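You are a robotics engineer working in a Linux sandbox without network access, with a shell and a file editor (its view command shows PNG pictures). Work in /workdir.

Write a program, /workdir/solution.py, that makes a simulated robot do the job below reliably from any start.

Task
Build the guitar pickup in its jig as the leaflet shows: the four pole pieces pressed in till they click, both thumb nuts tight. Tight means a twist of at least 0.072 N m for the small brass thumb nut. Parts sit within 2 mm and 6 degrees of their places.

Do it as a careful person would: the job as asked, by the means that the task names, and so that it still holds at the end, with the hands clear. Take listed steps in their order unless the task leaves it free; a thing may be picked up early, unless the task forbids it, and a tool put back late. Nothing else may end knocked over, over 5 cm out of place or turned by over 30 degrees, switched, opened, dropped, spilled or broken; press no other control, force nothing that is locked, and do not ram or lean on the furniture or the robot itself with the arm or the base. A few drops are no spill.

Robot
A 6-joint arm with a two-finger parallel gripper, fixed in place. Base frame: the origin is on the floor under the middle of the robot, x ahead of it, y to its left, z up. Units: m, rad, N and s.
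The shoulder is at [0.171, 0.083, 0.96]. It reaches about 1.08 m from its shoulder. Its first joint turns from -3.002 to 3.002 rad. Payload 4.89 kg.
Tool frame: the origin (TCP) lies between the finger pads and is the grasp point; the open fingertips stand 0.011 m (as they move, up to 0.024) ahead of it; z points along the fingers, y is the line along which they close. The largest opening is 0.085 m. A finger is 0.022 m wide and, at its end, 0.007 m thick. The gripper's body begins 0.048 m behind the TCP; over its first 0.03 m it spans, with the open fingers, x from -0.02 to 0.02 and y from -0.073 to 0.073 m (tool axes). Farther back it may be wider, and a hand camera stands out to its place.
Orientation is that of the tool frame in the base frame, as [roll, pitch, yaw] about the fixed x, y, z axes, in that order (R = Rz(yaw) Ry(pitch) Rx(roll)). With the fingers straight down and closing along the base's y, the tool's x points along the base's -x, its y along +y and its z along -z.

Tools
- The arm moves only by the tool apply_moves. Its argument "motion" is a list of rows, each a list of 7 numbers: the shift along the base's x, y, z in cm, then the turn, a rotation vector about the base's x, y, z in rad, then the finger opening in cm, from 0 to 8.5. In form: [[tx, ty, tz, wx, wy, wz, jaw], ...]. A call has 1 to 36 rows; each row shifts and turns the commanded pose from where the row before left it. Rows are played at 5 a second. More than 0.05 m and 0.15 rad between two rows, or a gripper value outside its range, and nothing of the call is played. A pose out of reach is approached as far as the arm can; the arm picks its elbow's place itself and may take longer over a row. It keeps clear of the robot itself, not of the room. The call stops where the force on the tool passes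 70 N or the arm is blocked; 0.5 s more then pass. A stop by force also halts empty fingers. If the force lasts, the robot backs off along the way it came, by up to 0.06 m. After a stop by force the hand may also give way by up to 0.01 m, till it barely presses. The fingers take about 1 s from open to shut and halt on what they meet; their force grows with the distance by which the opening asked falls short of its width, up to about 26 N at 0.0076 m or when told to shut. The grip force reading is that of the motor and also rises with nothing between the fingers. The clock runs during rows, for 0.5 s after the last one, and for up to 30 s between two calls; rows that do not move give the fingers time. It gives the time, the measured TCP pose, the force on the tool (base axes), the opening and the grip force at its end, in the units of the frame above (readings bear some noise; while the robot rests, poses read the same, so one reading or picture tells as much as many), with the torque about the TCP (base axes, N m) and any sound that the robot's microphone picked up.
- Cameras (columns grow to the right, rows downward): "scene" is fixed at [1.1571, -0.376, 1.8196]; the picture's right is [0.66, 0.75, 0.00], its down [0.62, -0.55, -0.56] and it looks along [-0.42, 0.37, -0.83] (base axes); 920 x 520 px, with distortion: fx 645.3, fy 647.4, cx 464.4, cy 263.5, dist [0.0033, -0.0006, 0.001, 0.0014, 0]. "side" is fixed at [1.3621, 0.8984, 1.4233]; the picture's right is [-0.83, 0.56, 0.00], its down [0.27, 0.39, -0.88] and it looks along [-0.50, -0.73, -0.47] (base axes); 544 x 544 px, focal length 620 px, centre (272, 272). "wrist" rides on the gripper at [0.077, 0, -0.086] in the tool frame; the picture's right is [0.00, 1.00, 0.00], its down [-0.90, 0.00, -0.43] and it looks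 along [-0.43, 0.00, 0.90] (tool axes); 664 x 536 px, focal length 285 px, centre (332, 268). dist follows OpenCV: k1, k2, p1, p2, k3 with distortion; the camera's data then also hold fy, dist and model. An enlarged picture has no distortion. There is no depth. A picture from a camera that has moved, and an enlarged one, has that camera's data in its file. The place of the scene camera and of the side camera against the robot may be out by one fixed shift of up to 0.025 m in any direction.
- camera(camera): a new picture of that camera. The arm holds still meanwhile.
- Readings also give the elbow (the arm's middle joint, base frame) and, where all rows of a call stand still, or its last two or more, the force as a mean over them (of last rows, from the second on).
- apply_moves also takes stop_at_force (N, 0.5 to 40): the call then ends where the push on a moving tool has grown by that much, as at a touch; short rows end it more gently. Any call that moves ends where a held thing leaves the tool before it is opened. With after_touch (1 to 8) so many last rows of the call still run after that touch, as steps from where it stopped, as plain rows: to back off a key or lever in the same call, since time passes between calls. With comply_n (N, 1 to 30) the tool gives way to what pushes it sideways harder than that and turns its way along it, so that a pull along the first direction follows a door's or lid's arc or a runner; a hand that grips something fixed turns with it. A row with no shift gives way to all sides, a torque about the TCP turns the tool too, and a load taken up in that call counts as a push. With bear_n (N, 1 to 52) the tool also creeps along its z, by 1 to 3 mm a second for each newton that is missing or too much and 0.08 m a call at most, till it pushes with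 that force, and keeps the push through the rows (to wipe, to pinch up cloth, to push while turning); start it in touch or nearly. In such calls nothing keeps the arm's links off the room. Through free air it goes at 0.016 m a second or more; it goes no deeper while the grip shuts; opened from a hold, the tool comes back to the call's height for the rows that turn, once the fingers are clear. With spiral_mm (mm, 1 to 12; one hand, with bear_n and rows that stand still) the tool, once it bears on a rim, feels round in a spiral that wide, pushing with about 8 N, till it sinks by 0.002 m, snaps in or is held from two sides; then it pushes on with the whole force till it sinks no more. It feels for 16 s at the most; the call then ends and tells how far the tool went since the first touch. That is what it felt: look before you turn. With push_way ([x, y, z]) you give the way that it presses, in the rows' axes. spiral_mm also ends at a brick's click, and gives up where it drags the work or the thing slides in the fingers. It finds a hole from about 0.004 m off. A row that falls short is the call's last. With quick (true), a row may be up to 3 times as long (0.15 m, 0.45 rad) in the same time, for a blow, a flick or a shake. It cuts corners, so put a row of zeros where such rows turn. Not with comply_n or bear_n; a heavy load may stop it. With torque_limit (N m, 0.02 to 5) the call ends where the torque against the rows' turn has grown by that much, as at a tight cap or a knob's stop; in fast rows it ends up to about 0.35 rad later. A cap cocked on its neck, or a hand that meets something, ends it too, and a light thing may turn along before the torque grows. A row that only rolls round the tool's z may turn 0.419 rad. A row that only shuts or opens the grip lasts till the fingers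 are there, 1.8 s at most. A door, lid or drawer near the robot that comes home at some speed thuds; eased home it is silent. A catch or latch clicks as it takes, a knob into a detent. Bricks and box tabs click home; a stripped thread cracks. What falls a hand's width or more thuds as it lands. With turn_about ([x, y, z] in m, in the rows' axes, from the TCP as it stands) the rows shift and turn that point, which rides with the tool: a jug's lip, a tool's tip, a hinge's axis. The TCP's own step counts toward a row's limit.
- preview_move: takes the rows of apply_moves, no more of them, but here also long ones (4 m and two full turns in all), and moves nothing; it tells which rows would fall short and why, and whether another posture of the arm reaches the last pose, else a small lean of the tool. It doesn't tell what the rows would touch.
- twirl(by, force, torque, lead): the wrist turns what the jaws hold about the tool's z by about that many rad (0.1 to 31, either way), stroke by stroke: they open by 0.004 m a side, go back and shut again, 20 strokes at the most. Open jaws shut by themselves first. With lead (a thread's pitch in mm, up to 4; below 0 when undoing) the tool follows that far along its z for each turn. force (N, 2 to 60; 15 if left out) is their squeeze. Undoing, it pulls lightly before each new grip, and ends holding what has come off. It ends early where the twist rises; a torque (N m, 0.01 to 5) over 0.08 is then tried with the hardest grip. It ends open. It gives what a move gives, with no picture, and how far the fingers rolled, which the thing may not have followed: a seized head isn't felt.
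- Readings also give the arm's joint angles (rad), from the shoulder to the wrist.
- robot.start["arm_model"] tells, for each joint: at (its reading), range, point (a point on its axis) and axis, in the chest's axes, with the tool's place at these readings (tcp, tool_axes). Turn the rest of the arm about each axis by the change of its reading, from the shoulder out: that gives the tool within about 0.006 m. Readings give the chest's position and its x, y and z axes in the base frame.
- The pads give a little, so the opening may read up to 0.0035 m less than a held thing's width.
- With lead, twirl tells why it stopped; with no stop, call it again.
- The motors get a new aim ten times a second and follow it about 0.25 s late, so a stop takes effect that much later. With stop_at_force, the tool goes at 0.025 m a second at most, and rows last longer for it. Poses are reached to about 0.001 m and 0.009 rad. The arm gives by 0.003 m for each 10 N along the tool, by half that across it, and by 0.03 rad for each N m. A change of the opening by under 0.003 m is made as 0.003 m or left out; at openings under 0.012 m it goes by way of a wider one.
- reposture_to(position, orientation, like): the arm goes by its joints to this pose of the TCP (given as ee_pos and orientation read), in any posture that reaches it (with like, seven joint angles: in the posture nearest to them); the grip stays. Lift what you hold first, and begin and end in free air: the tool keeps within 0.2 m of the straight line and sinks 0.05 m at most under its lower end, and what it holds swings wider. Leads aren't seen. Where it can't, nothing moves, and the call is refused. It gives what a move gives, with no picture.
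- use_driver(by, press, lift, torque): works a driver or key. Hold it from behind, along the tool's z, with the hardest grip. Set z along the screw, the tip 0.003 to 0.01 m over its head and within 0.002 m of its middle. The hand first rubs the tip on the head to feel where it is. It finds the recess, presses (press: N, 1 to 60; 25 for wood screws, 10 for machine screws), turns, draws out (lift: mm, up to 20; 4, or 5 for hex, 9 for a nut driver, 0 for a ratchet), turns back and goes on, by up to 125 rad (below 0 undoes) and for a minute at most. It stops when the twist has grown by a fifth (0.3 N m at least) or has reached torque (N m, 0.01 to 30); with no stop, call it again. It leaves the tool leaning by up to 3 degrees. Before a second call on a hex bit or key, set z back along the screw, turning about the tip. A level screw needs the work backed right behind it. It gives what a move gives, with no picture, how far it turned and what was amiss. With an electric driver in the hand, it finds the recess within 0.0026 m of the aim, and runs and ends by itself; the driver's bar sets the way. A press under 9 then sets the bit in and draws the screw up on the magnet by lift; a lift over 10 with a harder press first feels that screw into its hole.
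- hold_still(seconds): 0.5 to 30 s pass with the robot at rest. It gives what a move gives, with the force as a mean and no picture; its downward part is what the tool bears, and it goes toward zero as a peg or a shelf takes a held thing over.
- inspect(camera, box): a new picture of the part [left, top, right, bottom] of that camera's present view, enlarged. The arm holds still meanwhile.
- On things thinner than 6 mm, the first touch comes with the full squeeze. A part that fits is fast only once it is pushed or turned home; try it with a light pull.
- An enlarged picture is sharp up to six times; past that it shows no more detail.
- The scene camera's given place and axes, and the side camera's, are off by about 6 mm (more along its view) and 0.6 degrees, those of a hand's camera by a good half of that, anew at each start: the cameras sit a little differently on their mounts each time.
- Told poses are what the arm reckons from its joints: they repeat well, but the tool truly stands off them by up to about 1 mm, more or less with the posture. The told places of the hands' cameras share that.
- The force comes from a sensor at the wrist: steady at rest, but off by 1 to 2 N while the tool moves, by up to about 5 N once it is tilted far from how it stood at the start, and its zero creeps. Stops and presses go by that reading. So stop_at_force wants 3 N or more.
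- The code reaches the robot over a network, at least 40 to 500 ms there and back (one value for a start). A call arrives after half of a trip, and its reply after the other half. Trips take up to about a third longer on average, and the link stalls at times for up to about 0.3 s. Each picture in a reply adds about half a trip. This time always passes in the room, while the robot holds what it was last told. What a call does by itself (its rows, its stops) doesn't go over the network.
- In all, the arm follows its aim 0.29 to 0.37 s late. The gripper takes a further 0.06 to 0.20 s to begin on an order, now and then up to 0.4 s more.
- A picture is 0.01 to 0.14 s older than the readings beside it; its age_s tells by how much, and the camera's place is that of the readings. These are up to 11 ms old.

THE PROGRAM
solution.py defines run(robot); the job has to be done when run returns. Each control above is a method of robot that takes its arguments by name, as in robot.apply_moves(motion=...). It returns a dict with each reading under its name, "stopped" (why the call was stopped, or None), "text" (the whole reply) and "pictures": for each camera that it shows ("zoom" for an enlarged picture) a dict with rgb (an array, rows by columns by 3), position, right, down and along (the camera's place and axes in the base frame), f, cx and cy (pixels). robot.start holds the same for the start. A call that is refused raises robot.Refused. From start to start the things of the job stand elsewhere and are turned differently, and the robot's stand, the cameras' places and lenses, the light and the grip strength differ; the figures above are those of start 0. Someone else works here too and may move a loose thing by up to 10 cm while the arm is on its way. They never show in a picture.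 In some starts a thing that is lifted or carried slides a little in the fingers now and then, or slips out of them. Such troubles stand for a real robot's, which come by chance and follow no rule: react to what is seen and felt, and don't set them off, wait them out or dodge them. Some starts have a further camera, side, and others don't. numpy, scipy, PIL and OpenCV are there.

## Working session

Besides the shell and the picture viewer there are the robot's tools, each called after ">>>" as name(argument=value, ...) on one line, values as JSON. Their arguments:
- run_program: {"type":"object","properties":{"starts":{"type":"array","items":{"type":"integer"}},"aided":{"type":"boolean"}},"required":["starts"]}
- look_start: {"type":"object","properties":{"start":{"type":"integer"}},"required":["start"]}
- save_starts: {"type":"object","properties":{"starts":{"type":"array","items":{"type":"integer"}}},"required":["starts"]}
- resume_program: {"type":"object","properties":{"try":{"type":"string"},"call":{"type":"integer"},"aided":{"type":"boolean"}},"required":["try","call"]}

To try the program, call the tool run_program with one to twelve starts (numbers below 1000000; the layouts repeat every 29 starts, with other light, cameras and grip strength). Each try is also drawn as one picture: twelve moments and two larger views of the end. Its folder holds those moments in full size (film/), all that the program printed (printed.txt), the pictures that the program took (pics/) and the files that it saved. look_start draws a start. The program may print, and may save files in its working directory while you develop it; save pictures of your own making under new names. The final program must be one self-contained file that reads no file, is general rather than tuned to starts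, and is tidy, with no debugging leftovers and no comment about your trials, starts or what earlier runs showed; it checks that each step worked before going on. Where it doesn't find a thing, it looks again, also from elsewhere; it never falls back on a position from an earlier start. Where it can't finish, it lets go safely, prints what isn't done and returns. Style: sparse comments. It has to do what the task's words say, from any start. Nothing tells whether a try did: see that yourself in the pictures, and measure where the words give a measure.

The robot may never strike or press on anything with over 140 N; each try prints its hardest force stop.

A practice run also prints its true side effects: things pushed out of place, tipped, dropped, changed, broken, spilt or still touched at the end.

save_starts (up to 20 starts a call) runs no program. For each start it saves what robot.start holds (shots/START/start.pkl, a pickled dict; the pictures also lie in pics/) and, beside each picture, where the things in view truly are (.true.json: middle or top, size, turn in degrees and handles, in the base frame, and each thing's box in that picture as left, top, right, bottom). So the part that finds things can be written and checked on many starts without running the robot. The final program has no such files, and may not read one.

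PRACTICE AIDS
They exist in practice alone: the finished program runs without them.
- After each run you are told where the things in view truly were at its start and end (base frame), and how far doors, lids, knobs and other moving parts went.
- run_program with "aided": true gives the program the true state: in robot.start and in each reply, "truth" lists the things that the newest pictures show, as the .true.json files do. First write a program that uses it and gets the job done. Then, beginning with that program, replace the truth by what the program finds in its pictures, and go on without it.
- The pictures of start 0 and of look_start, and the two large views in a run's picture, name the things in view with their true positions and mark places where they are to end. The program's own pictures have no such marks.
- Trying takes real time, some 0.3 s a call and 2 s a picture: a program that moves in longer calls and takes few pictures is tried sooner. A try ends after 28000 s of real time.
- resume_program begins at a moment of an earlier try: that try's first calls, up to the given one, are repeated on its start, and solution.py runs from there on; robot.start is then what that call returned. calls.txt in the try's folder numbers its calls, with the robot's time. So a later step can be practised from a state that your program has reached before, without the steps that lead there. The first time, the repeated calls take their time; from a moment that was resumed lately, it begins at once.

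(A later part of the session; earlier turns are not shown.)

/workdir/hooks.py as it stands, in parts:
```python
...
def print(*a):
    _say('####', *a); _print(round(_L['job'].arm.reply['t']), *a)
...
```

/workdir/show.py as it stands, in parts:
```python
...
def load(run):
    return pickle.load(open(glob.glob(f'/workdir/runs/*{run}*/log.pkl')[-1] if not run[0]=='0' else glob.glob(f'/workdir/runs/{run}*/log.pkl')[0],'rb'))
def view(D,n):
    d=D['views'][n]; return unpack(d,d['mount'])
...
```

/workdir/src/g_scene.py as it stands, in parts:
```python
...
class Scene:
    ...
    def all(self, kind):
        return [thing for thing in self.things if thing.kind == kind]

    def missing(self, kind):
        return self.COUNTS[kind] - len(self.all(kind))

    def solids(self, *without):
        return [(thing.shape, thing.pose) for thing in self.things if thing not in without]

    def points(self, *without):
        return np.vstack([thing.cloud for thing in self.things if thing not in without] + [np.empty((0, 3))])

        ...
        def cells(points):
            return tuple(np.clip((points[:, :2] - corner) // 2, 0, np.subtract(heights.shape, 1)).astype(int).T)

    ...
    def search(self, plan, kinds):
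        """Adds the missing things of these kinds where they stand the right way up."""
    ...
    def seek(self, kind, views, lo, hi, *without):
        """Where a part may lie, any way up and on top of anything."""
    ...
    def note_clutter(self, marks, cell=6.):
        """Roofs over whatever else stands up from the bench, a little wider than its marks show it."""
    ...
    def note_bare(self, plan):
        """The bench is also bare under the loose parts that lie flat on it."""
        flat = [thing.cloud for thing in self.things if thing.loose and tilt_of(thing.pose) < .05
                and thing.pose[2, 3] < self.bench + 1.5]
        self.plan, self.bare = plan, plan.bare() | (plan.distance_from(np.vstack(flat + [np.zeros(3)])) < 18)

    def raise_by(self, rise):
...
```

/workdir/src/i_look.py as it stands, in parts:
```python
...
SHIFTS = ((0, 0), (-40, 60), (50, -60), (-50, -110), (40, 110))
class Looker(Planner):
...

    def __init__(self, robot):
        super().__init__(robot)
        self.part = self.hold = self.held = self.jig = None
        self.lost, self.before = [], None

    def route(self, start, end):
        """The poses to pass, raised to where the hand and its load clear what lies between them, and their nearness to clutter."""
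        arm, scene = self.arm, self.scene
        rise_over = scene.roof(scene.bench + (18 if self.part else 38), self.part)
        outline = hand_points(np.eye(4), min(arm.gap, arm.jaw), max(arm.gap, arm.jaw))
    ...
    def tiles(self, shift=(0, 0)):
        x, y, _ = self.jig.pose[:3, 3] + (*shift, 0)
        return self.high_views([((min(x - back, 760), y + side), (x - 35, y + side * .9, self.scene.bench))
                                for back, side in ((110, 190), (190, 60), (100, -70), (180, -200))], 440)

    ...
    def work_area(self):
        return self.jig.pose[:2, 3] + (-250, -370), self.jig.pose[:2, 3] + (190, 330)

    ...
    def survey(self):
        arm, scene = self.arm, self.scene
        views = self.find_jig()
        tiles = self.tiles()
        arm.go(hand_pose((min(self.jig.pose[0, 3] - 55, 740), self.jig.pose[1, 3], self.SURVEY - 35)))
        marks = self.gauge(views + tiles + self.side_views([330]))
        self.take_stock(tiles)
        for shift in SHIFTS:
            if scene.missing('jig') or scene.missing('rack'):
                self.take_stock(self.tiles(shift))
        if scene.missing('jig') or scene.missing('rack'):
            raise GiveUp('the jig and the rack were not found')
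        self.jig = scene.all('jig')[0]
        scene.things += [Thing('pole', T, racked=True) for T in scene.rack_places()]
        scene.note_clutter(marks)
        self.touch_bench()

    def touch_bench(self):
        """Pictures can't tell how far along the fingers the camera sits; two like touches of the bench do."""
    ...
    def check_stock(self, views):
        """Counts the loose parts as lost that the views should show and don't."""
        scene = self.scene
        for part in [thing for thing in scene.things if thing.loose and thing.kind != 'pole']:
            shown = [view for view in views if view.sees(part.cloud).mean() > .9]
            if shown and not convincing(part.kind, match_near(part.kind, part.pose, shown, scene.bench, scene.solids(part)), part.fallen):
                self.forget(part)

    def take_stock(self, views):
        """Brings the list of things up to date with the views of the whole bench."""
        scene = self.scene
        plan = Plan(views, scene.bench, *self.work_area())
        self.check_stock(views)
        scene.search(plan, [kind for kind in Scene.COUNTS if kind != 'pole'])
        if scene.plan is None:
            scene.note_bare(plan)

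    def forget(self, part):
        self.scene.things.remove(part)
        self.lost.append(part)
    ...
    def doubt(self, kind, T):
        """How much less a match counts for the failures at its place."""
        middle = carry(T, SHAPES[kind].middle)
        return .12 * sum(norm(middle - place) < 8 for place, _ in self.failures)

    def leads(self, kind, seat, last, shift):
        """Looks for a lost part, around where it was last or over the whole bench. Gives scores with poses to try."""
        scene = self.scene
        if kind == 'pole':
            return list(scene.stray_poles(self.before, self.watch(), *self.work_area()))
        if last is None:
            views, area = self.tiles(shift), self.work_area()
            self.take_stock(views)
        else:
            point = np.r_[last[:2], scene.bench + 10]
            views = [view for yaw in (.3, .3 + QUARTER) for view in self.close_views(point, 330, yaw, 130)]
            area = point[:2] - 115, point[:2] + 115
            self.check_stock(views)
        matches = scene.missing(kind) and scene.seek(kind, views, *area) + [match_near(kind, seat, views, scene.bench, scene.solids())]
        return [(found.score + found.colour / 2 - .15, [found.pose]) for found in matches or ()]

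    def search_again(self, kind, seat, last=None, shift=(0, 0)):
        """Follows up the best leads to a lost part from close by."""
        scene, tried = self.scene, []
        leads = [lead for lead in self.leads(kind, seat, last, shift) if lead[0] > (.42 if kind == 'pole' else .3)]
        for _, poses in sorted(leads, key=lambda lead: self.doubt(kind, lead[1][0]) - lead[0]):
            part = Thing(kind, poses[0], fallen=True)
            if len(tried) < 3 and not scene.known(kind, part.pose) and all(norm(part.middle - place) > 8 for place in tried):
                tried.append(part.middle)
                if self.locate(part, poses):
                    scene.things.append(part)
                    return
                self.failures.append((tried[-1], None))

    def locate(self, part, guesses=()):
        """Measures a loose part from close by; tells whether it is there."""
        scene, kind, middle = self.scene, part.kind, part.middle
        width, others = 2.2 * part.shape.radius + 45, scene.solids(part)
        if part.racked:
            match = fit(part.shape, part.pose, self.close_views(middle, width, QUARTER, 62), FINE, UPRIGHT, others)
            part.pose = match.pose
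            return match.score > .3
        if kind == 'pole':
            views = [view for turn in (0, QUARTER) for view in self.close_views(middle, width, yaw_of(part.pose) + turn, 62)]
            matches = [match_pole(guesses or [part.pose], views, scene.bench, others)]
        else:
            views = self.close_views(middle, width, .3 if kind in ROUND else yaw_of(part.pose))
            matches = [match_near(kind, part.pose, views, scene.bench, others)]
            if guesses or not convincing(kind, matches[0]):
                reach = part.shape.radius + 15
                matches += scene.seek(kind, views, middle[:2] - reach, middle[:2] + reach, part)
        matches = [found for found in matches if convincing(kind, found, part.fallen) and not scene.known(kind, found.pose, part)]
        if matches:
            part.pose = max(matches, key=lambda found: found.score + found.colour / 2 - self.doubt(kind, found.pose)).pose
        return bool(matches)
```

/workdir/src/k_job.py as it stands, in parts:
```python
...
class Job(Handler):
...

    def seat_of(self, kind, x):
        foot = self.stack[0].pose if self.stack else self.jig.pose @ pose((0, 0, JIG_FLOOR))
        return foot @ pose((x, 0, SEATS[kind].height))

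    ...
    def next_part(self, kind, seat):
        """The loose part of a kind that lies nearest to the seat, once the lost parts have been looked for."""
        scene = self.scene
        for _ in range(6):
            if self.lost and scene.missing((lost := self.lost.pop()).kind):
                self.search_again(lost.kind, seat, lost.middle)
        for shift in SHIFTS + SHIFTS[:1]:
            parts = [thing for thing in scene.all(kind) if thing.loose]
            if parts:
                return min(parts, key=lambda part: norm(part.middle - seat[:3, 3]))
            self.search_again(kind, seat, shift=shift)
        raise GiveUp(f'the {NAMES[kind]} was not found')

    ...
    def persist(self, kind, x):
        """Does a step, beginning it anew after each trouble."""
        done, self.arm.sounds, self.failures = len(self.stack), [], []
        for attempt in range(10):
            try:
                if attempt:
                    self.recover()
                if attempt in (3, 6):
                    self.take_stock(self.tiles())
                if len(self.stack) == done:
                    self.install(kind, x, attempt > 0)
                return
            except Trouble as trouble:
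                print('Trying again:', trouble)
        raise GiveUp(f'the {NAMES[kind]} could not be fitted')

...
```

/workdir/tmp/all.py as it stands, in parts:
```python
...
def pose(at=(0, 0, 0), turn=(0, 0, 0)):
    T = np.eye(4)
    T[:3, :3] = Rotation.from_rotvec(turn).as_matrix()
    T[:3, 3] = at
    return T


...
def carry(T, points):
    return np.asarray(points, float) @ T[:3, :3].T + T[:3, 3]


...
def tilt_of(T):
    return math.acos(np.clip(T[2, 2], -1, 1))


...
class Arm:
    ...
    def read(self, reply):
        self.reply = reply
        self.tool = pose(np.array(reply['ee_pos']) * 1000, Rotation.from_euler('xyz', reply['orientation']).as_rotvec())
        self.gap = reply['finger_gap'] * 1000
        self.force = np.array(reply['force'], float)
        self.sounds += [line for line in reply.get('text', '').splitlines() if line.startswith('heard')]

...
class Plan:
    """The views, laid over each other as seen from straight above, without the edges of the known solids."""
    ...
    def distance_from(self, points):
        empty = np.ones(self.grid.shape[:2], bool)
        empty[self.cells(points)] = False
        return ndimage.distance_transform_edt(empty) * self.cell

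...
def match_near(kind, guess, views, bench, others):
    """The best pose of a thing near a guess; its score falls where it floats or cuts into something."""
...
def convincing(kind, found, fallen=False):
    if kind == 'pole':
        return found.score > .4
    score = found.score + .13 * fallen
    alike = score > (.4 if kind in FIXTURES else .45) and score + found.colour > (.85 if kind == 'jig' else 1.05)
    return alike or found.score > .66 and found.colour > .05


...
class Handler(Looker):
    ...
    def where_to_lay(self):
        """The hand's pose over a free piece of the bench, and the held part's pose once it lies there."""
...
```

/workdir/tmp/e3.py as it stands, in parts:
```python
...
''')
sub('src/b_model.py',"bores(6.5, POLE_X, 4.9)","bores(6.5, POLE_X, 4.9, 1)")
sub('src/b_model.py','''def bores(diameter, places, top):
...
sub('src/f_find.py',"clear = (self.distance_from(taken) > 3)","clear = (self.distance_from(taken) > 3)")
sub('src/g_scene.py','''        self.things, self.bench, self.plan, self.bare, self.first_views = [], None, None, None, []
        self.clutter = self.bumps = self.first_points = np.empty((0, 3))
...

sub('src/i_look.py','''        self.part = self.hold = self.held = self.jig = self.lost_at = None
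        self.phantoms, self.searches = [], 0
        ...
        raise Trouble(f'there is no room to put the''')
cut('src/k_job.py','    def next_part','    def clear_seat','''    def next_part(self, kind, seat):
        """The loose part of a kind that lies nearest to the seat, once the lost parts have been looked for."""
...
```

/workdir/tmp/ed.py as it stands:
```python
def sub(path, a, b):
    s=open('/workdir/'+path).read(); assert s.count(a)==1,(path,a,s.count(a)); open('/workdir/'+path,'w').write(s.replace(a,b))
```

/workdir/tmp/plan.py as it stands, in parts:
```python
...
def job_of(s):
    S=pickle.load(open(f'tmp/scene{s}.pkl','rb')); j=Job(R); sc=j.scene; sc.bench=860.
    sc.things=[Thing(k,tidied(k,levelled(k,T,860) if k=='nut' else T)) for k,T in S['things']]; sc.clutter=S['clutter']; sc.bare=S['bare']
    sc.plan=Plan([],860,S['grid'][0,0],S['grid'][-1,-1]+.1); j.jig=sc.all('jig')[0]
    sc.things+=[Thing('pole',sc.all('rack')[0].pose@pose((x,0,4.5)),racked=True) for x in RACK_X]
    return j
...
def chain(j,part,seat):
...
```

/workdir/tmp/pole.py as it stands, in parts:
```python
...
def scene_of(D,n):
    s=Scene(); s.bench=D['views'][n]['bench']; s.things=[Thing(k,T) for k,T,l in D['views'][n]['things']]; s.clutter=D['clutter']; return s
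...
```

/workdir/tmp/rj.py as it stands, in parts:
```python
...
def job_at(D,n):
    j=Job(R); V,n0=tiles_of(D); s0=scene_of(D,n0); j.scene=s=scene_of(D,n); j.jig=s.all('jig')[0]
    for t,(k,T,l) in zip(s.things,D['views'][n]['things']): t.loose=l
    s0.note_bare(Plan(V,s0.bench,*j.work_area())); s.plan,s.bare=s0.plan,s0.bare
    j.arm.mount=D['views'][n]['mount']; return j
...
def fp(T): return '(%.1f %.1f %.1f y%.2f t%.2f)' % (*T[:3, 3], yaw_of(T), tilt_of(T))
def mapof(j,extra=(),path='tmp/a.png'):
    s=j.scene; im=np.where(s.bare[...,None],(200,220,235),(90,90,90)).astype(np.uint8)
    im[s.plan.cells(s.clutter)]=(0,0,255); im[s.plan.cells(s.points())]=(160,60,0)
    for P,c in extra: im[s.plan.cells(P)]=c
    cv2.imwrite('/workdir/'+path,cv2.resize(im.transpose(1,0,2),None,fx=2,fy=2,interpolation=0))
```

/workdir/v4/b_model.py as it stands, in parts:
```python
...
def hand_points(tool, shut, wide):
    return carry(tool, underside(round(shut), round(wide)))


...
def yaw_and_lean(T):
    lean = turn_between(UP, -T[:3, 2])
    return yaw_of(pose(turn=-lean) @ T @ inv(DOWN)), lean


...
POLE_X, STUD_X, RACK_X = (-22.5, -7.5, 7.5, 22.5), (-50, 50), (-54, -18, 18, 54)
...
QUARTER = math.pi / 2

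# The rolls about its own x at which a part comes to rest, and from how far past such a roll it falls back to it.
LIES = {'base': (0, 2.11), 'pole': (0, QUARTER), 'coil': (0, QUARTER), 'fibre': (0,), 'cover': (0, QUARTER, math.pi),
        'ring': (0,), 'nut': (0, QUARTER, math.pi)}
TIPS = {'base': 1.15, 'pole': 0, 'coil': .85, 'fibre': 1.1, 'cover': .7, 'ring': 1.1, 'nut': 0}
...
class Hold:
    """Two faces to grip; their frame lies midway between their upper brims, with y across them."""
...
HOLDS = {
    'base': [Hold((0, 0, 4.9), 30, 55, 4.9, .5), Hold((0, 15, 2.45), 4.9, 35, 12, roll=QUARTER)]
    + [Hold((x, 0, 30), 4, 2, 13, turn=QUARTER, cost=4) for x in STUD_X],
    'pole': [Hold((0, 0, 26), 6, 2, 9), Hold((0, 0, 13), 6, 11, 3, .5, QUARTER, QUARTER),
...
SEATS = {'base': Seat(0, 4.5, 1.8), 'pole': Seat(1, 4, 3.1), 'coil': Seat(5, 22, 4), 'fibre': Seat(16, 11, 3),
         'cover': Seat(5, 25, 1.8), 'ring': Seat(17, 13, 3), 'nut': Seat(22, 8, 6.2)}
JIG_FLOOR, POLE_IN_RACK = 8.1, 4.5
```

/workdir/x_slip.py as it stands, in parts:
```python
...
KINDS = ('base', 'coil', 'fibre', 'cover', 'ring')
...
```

View /workdir/tmp/a.png

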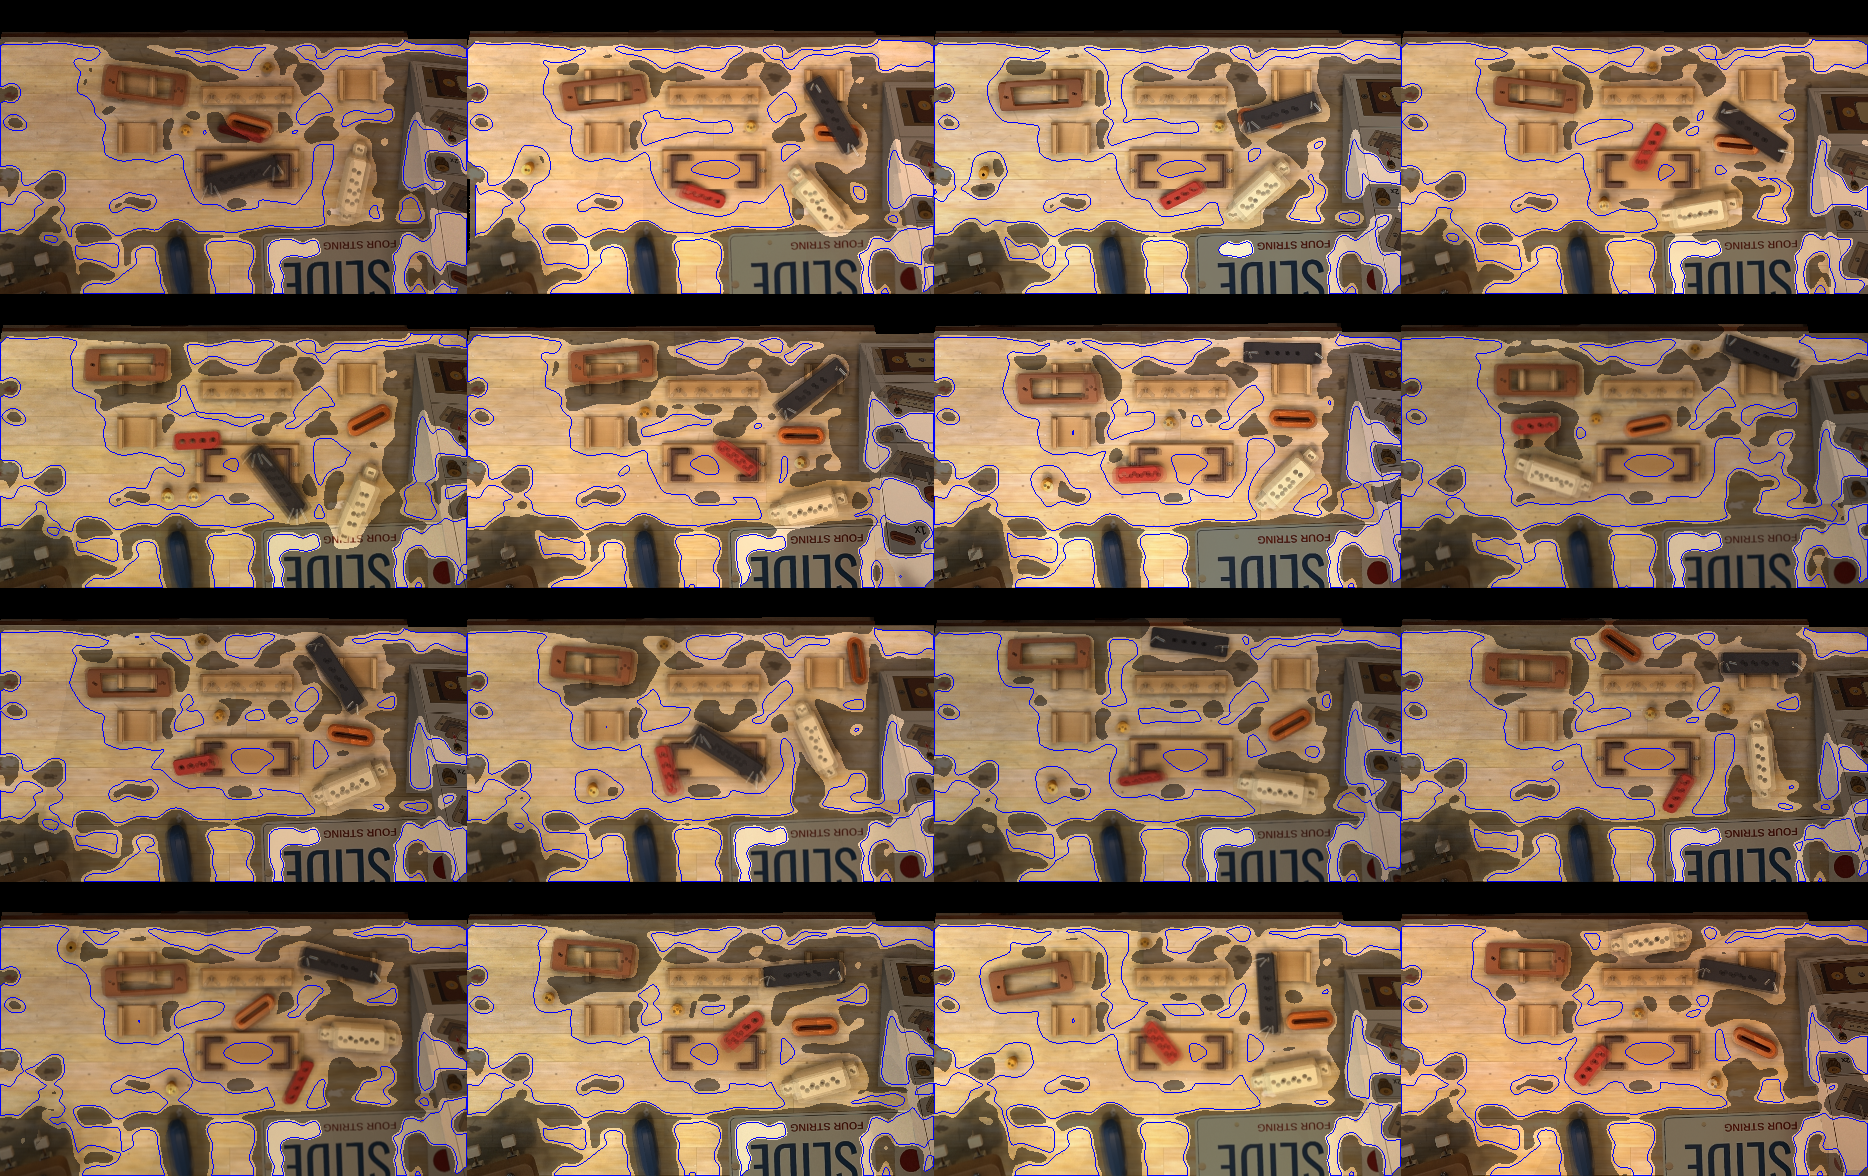

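```bash
cd /workdir && python - <<'E'
import sys; sys.path.insert(0,'tmp')
from ed import sub
sub('src/g_scene.py','''        """The bench is also bare under the loose parts that lie flat on it."""
        flat = [thing.cloud for thing in self.things if thing.loose and tilt_of(thing.pose) < .05
                and thing.pose[2, 3] < self.bench + 1.5]
        self.plan, self.bare = plan, plan.bare() | (plan.distance_from(np.vstack(flat + [np.zeros(3)])) < 18)
''','''        """The bench is also bare among the known things, and where it is only stained."""
        among = cv2.convexHull(np.int32(plan.cells(self.points())[::-1]).T)
        bare = cv2.fillConvexPoly(plan.bare().astype(np.uint8), among, 1)
        patches, _ = ndimage.label(bare == 0)
        self.plan, self.bare = plan, (bare > 0) | (np.bincount(patches.ravel())[patches] * plan.cell ** 2 < 1300)
''')
sub('src/b_model.py','''# The rolls about its own x at which a part comes to rest, and from how far past such a roll it falls back to it.
LIES = {'base': (0, 2.11), 'pole': (0, QUARTER), 'coil': (0, QUARTER), 'fibre': (0,), 'cover': (0, QUARTER, math.pi),
        'ring': (0,), 'nut': (0, QUARTER, math.pi)}''','''# The rolls about its own x at which a part may come to rest, and from how far past such a roll it falls back to it.
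LIES = {'base': (0, 2.11, math.pi), 'pole': (0, QUARTER), 'coil': (0, QUARTER), 'fibre': (0, QUARTER),
        'cover': (0, QUARTER, math.pi), 'ring': (0, QUARTER), 'nut': (0, QUARTER, math.pi)}''')
sub('src/b_model.py','''    'base': [Hold((0, 0, 4.9), 30, 55, 4.9, .5), Hold((0, 15, 2.45), 4.9, 35, 12, roll=QUARTER)]
''','''    'base': [Hold((0, 0, 4.9), 30, 55, 4.9, .5), Hold((0, 15, 2.45), 4.9, 35, 12, roll=QUARTER),
             Hold((0, 0, 0), 30, 55, 4.9, 2, math.pi)]
''')
sub('src/i_look.py','''    def take_stock(self, views):
        """Brings the list of things up to date with the views of the whole bench."""
        scene = self.scene
        plan = Plan(views, scene.bench, *self.work_area())
        self.check_stock(views)
        scene.search(plan, [kind for kind in Scene.COUNTS if kind != 'pole'])
        if scene.plan is None:
            scene.note_bare(plan)
''','''    def take_stock(self, views, area, but=None):
        """Brings the list of things up to date with the views of an area."""
        plan = Plan(views, self.scene.bench, *area)
        self.check_stock(views)
        self.scene.search(plan, [kind for kind in Scene.COUNTS if kind not in ('pole', but)])
        return plan
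''')
sub('src/i_look.py','''        self.take_stock(tiles)
        for shift in SHIFTS:
            if scene.missing('jig') or scene.missing('rack'):
                self.take_stock(self.tiles(shift))
''','''        plan = self.take_stock(tiles, self.work_area())
        for shift in SHIFTS[1:]:
            if scene.missing('jig') or scene.missing('rack'):
                self.take_stock(self.tiles(shift), self.work_area())
''')
sub('src/i_look.py','''        scene.note_clutter(marks)
''','''        scene.note_clutter(marks)
        scene.note_bare(plan)
''')
sub('src/i_look.py','''            views, area = self.tiles(shift), self.work_area()
            self.take_stock(views)
''','''            views, area = self.tiles(shift), self.work_area()
''')
sub('src/i_look.py','''            self.check_stock(views)
        matches = scene.missing(kind) and scene.seek(kind, views, *area) + [match_near(kind, seat, views, scene.bench, scene.solids())]
        return [(found.score + found.colour / 2 - .15, [found.pose]) for found in matches or ()]
''','''        self.take_stock(views, area, kind)
        matches = scene.seek(kind, views, *area) + [match_near(kind, self.seat_of(kind), views, scene.bench, scene.solids())]
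        return [(found.score + found.colour / 2 - .15, [found.pose]) for found in matches]
''')
sub('src/i_look.py','''            if guesses or not convincing(kind, matches[0]):''','''            if guesses or matches[0].score < .6 or not convincing(kind, matches[0]):''')
sub('src/i_look.py','''found.colour / 2 - self.doubt(kind, found.pose)).pose''','''found.colour / 2 - min(self.doubt(kind, found.pose), .15)).pose''')
s=open('src/i_look.py').read()
s=s.replace('def leads(self, kind, seat, last, shift)','def leads(self, kind, last, shift)').replace('def search_again(self, kind, seat, last=None','def search_again(self, kind, last=None').replace('self.leads(kind, seat, last, shift)','self.leads(kind, last, shift)')
s=s.replace('''        self.lost, self.before = [], None
''','''        self.stack, self.lost, self.before = [], [], None

    def seat_of(self, kind, x=0):
        foot = self.stack[0].pose if self.stack else self.jig.pose @ pose((0, 0, JIG_FLOOR))
        return foot @ pose((x, 0, SEATS[kind].height))
''')
s=s.replace('''        matches = scene.seek(kind, views, *area) + [match_near(kind, self.seat_of(kind), views, scene.bench, scene.solids())]
''','''        matches = scene.seek(kind, views, *area) + [match_near(kind, self.seat_of(kind, x), views, scene.bench, scene.solids())
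                                                    for x in (STUD_X if kind == 'nut' else [0])]
''').replace('def seat_of(self, kind, x=0)','def seat_of(self, kind, x)')
s=s.replace('''    def locate(self, part''','''    def find_missing(self, shift):
        for kind in filter(self.scene.missing, ('base', 'coil', 'fibre', 'cover', 'ring', 'nut')):
            self.search_again(kind, shift=shift)

    def locate(self, part''')
s=s.replace('''        scene.note_bare(plan)
        self.touch_bench()
''','''        scene.note_bare(plan)
        self.touch_bench()
        self.find_missing(SHIFTS[1])
''')
open('src/i_look.py','w').write(s)
sub('src/k_job.py','''    def __init__(self, robot):
        super().__init__(robot)
        self.stack = []

    def seat_of(self, kind, x):
        foot = self.stack[0].pose if self.stack else self.jig.pose @ pose((0, 0, JIG_FLOOR))
        return foot @ pose((x, 0, SEATS[kind].height))

''','')
sub('src/k_job.py','self.search_again(lost.kind, seat, lost.middle)','self.search_again(lost.kind, lost.middle)')
sub('src/k_job.py','self.search_again(kind, seat, shift=shift)','self.search_again(kind, shift=shift)')
sub('src/k_job.py','''                if attempt in (3, 6):
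                    self.take_stock(self.tiles())
''','''                if attempt in (3, 6):
                    self.check_stock(self.tiles())
                    self.find_missing(SHIFTS[attempt // 3])
''')
E
cat > tmp/t1.py <<'E'
from rj import *
for run,kind,sets in (('027_start184','fibre',([94,95,96,97],[108,109],[90,91,92])),('027_start194','base',([23,24,25,26],[27,28],[59,60,61,62],[63,64]))):
  D=load(run)
  for ns in sets:
    V=[view(D,n) for n in ns]; s=scene_of(D,ns[0]); s.things=[t for t in s.things if t.kind!=kind]
    T=[t for n in ns for t in D['views'][n]['truth'] or [] if KINDS.get(t['name'])==kind][0]; c=np.array(T['centre'])*1000
    t=time.process_time(); M=sorted(s.seek(kind,V,c[:2]-100,c[:2]+100),key=lambda m:-m.score-m.colour/2); print(ns[0],c,T['tilt'],'%.0fs'%(time.process_time()-t),*['%s %.2f %.2f|'%(fp(m.pose),m.score,m.colour) for m in M[:3]])
E
cat > tmp/t2.py <<'E'
from rj import *
D=load('027_start194'); n=len(D['views'])-1; j=job_at(D,n); kind,j.held=D['views'][n]['held']; j.part=j.scene.all(kind)[0]; j.arm.gap=j.arm.jaw=D['views'][n]['gap']
tool,T=j.where_to_lay(); print(fp(T),yaw_and_lean(tool))
mapof(j,[(carry(T,j.part.shape.cloud),(0,200,0)),(hand_points(tool,5,11),(0,0,0))])
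j=job_at(D,38); p=j.scene.all('base')[0]; p.pose=[e[4] for e in D['events'] if e[0]=='seek' and 37 in e[2]][0]; print(fp(p.pose))
import plan as P
p.fallen=True
print(P.chain(j,p,j.seat_of('base',0)))
E
sed -i "s#^GT=.*##; s#open(f'tmp/scene#open(f'/workdir/tmp/scene#" tmp/plan.py
cd tmp; export OMP_NUM_THREADS=1; (python t1.py > o0 2>&1 & python t2.py > o1 2>&1; wait); cat o0 o1
```

```text
94 [741.   9. 871.] 90 7s (739.7 12.7 882.4 y1.42 t1.29) 0.76 0.97| (737.3 0.0 878.7 y1.39 t1.29) 0.72 0.87| (738.8 9.3 871.8 y1.31 t1.57) 0.67 0.94|
108 [741.   9. 871.] 90 5s (739.2 -0.3 871.8 y-1.84 t1.57) 0.63 0.88| (739.2 -0.3 871.8 y-1.84 t1.57) 0.63 0.88| (743.0 14.4 879.5 y-1.79 t1.46) 0.55 0.92|
90 [756.   5. 869.] 44 6s (755.1 5.4 867.6 y1.31 t0.77) 0.84 0.83| (751.2 -9.2 867.7 y1.31 t0.77) 0.72 0.79| (754.8 4.5 868.0 y1.31 t0.77) 0.58 0.83|
23 [952. -43. 875.] 168 14s (954.0 -42.4 887.3 y-1.48 t3.09) 0.66 0.95| (953.1 -24.3 889.0 y-1.48 t2.93) 0.57 0.93| (953.4 -45.4 898.3 y-1.50 t3.00) 0.50 0.94|
27 [952. -43. 875.] 168 9s (954.6 -42.6 889.5 y-1.48 t2.92) 0.85 0.75| (954.6 -42.6 889.5 y-1.48 t2.92) 0.85 0.75| (955.5 -57.7 889.5 y1.66 t3.05) 0.72 0.70|
59 [952. -43. 875.] 168 13s (954.5 -42.6 889.2 y1.66 t2.93) 0.84 0.95| (954.5 -42.6 889.2 y-1.48 t2.93) 0.84 0.95| (955.9 -59.3 889.6 y1.66 t2.92) 0.63 0.83|
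63 [952. -43. 875.] 168 8s (954.5 -42.5 889.3 y-1.48 t2.93) 0.84 0.77| (954.5 -42.5 889.3 y-1.48 t2.93) 0.84 0.77| (958.2 -86.0 889.4 y1.66 t2.92) 0.69 0.79|
(922.3 -205.6 877.1 y3.14 t2.11) (-0.0003878895652140323, array([-0.54,  0.  ,  0.  ]))
(954.3 -42.6 889.6 y-1.48 t2.93)
c4.2 h2 y1.66 l0.01 sp3.2 1.5s | lay y-0.8 l0.62 t2.1 r2 | c3.3 h1 y-0.82 l0.51 sp10.8 0.6s | lay y-0.8 l0.95 t0.0 r2 | c0.4 h0 y-0.79 l0.00 sp3.5 0.1s | OK
```

View /workdir/tmp/a.png

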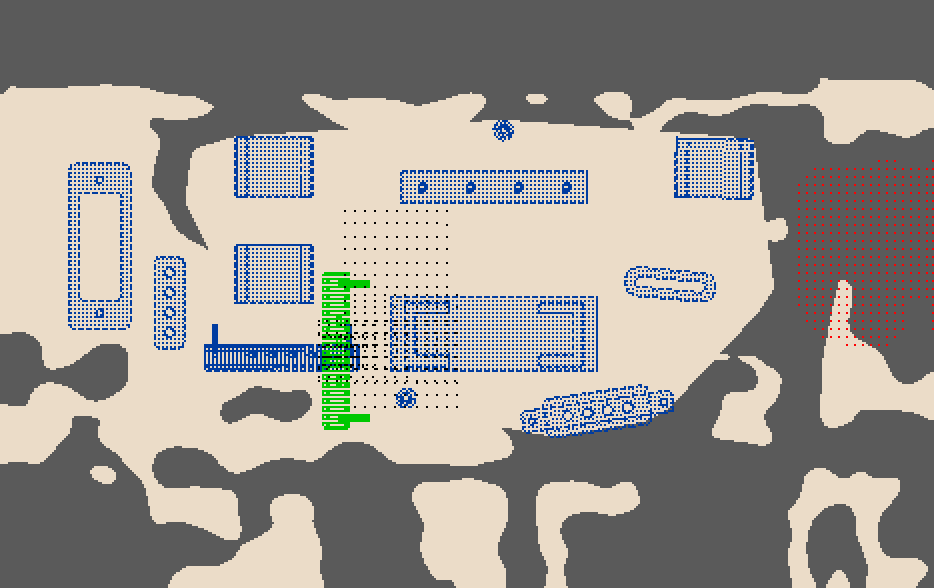

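```bash
cd /workdir && ls && wc -l src/*.py hooks.py x_slip.py && cat build.py
```

```text
__pycache__
build.py
cal0.py
cal1.py
cal2.py
cal3.py
dev.py
exp.py
hooks.py
lib.py
meas.py
meas2.py
meas3.py
pics
runs
shots
show.py
solution.py
src
start0
tab.py
tmp
tr.sh
v1
v2
v3
v4
x_poles.py
x_slip.py
x_small.py
x_topple.py
   190 src/a_geom.py
   187 src/b_model.py
   181 src/c_view.py
   142 src/d_arm.py
    52 src/e_calib.py
   216 src/f_find.py
   207 src/g_scene.py
   149 src/h_grasp.py
   251 src/i_look.py
   140 src/j_hand.py
   220 src/k_job.py
   123 hooks.py
    44 x_slip.py
  2102 total
import glob,sys
s=''.join(open(f).read() for f in sorted(glob.glob('/workdir/src/*.py')))
for f in sys.argv[1:]: s+=open('/workdir/'+f).read()
compile(s,'solution.py','exec'); open('/workdir/solution.py','w').write(s)
```

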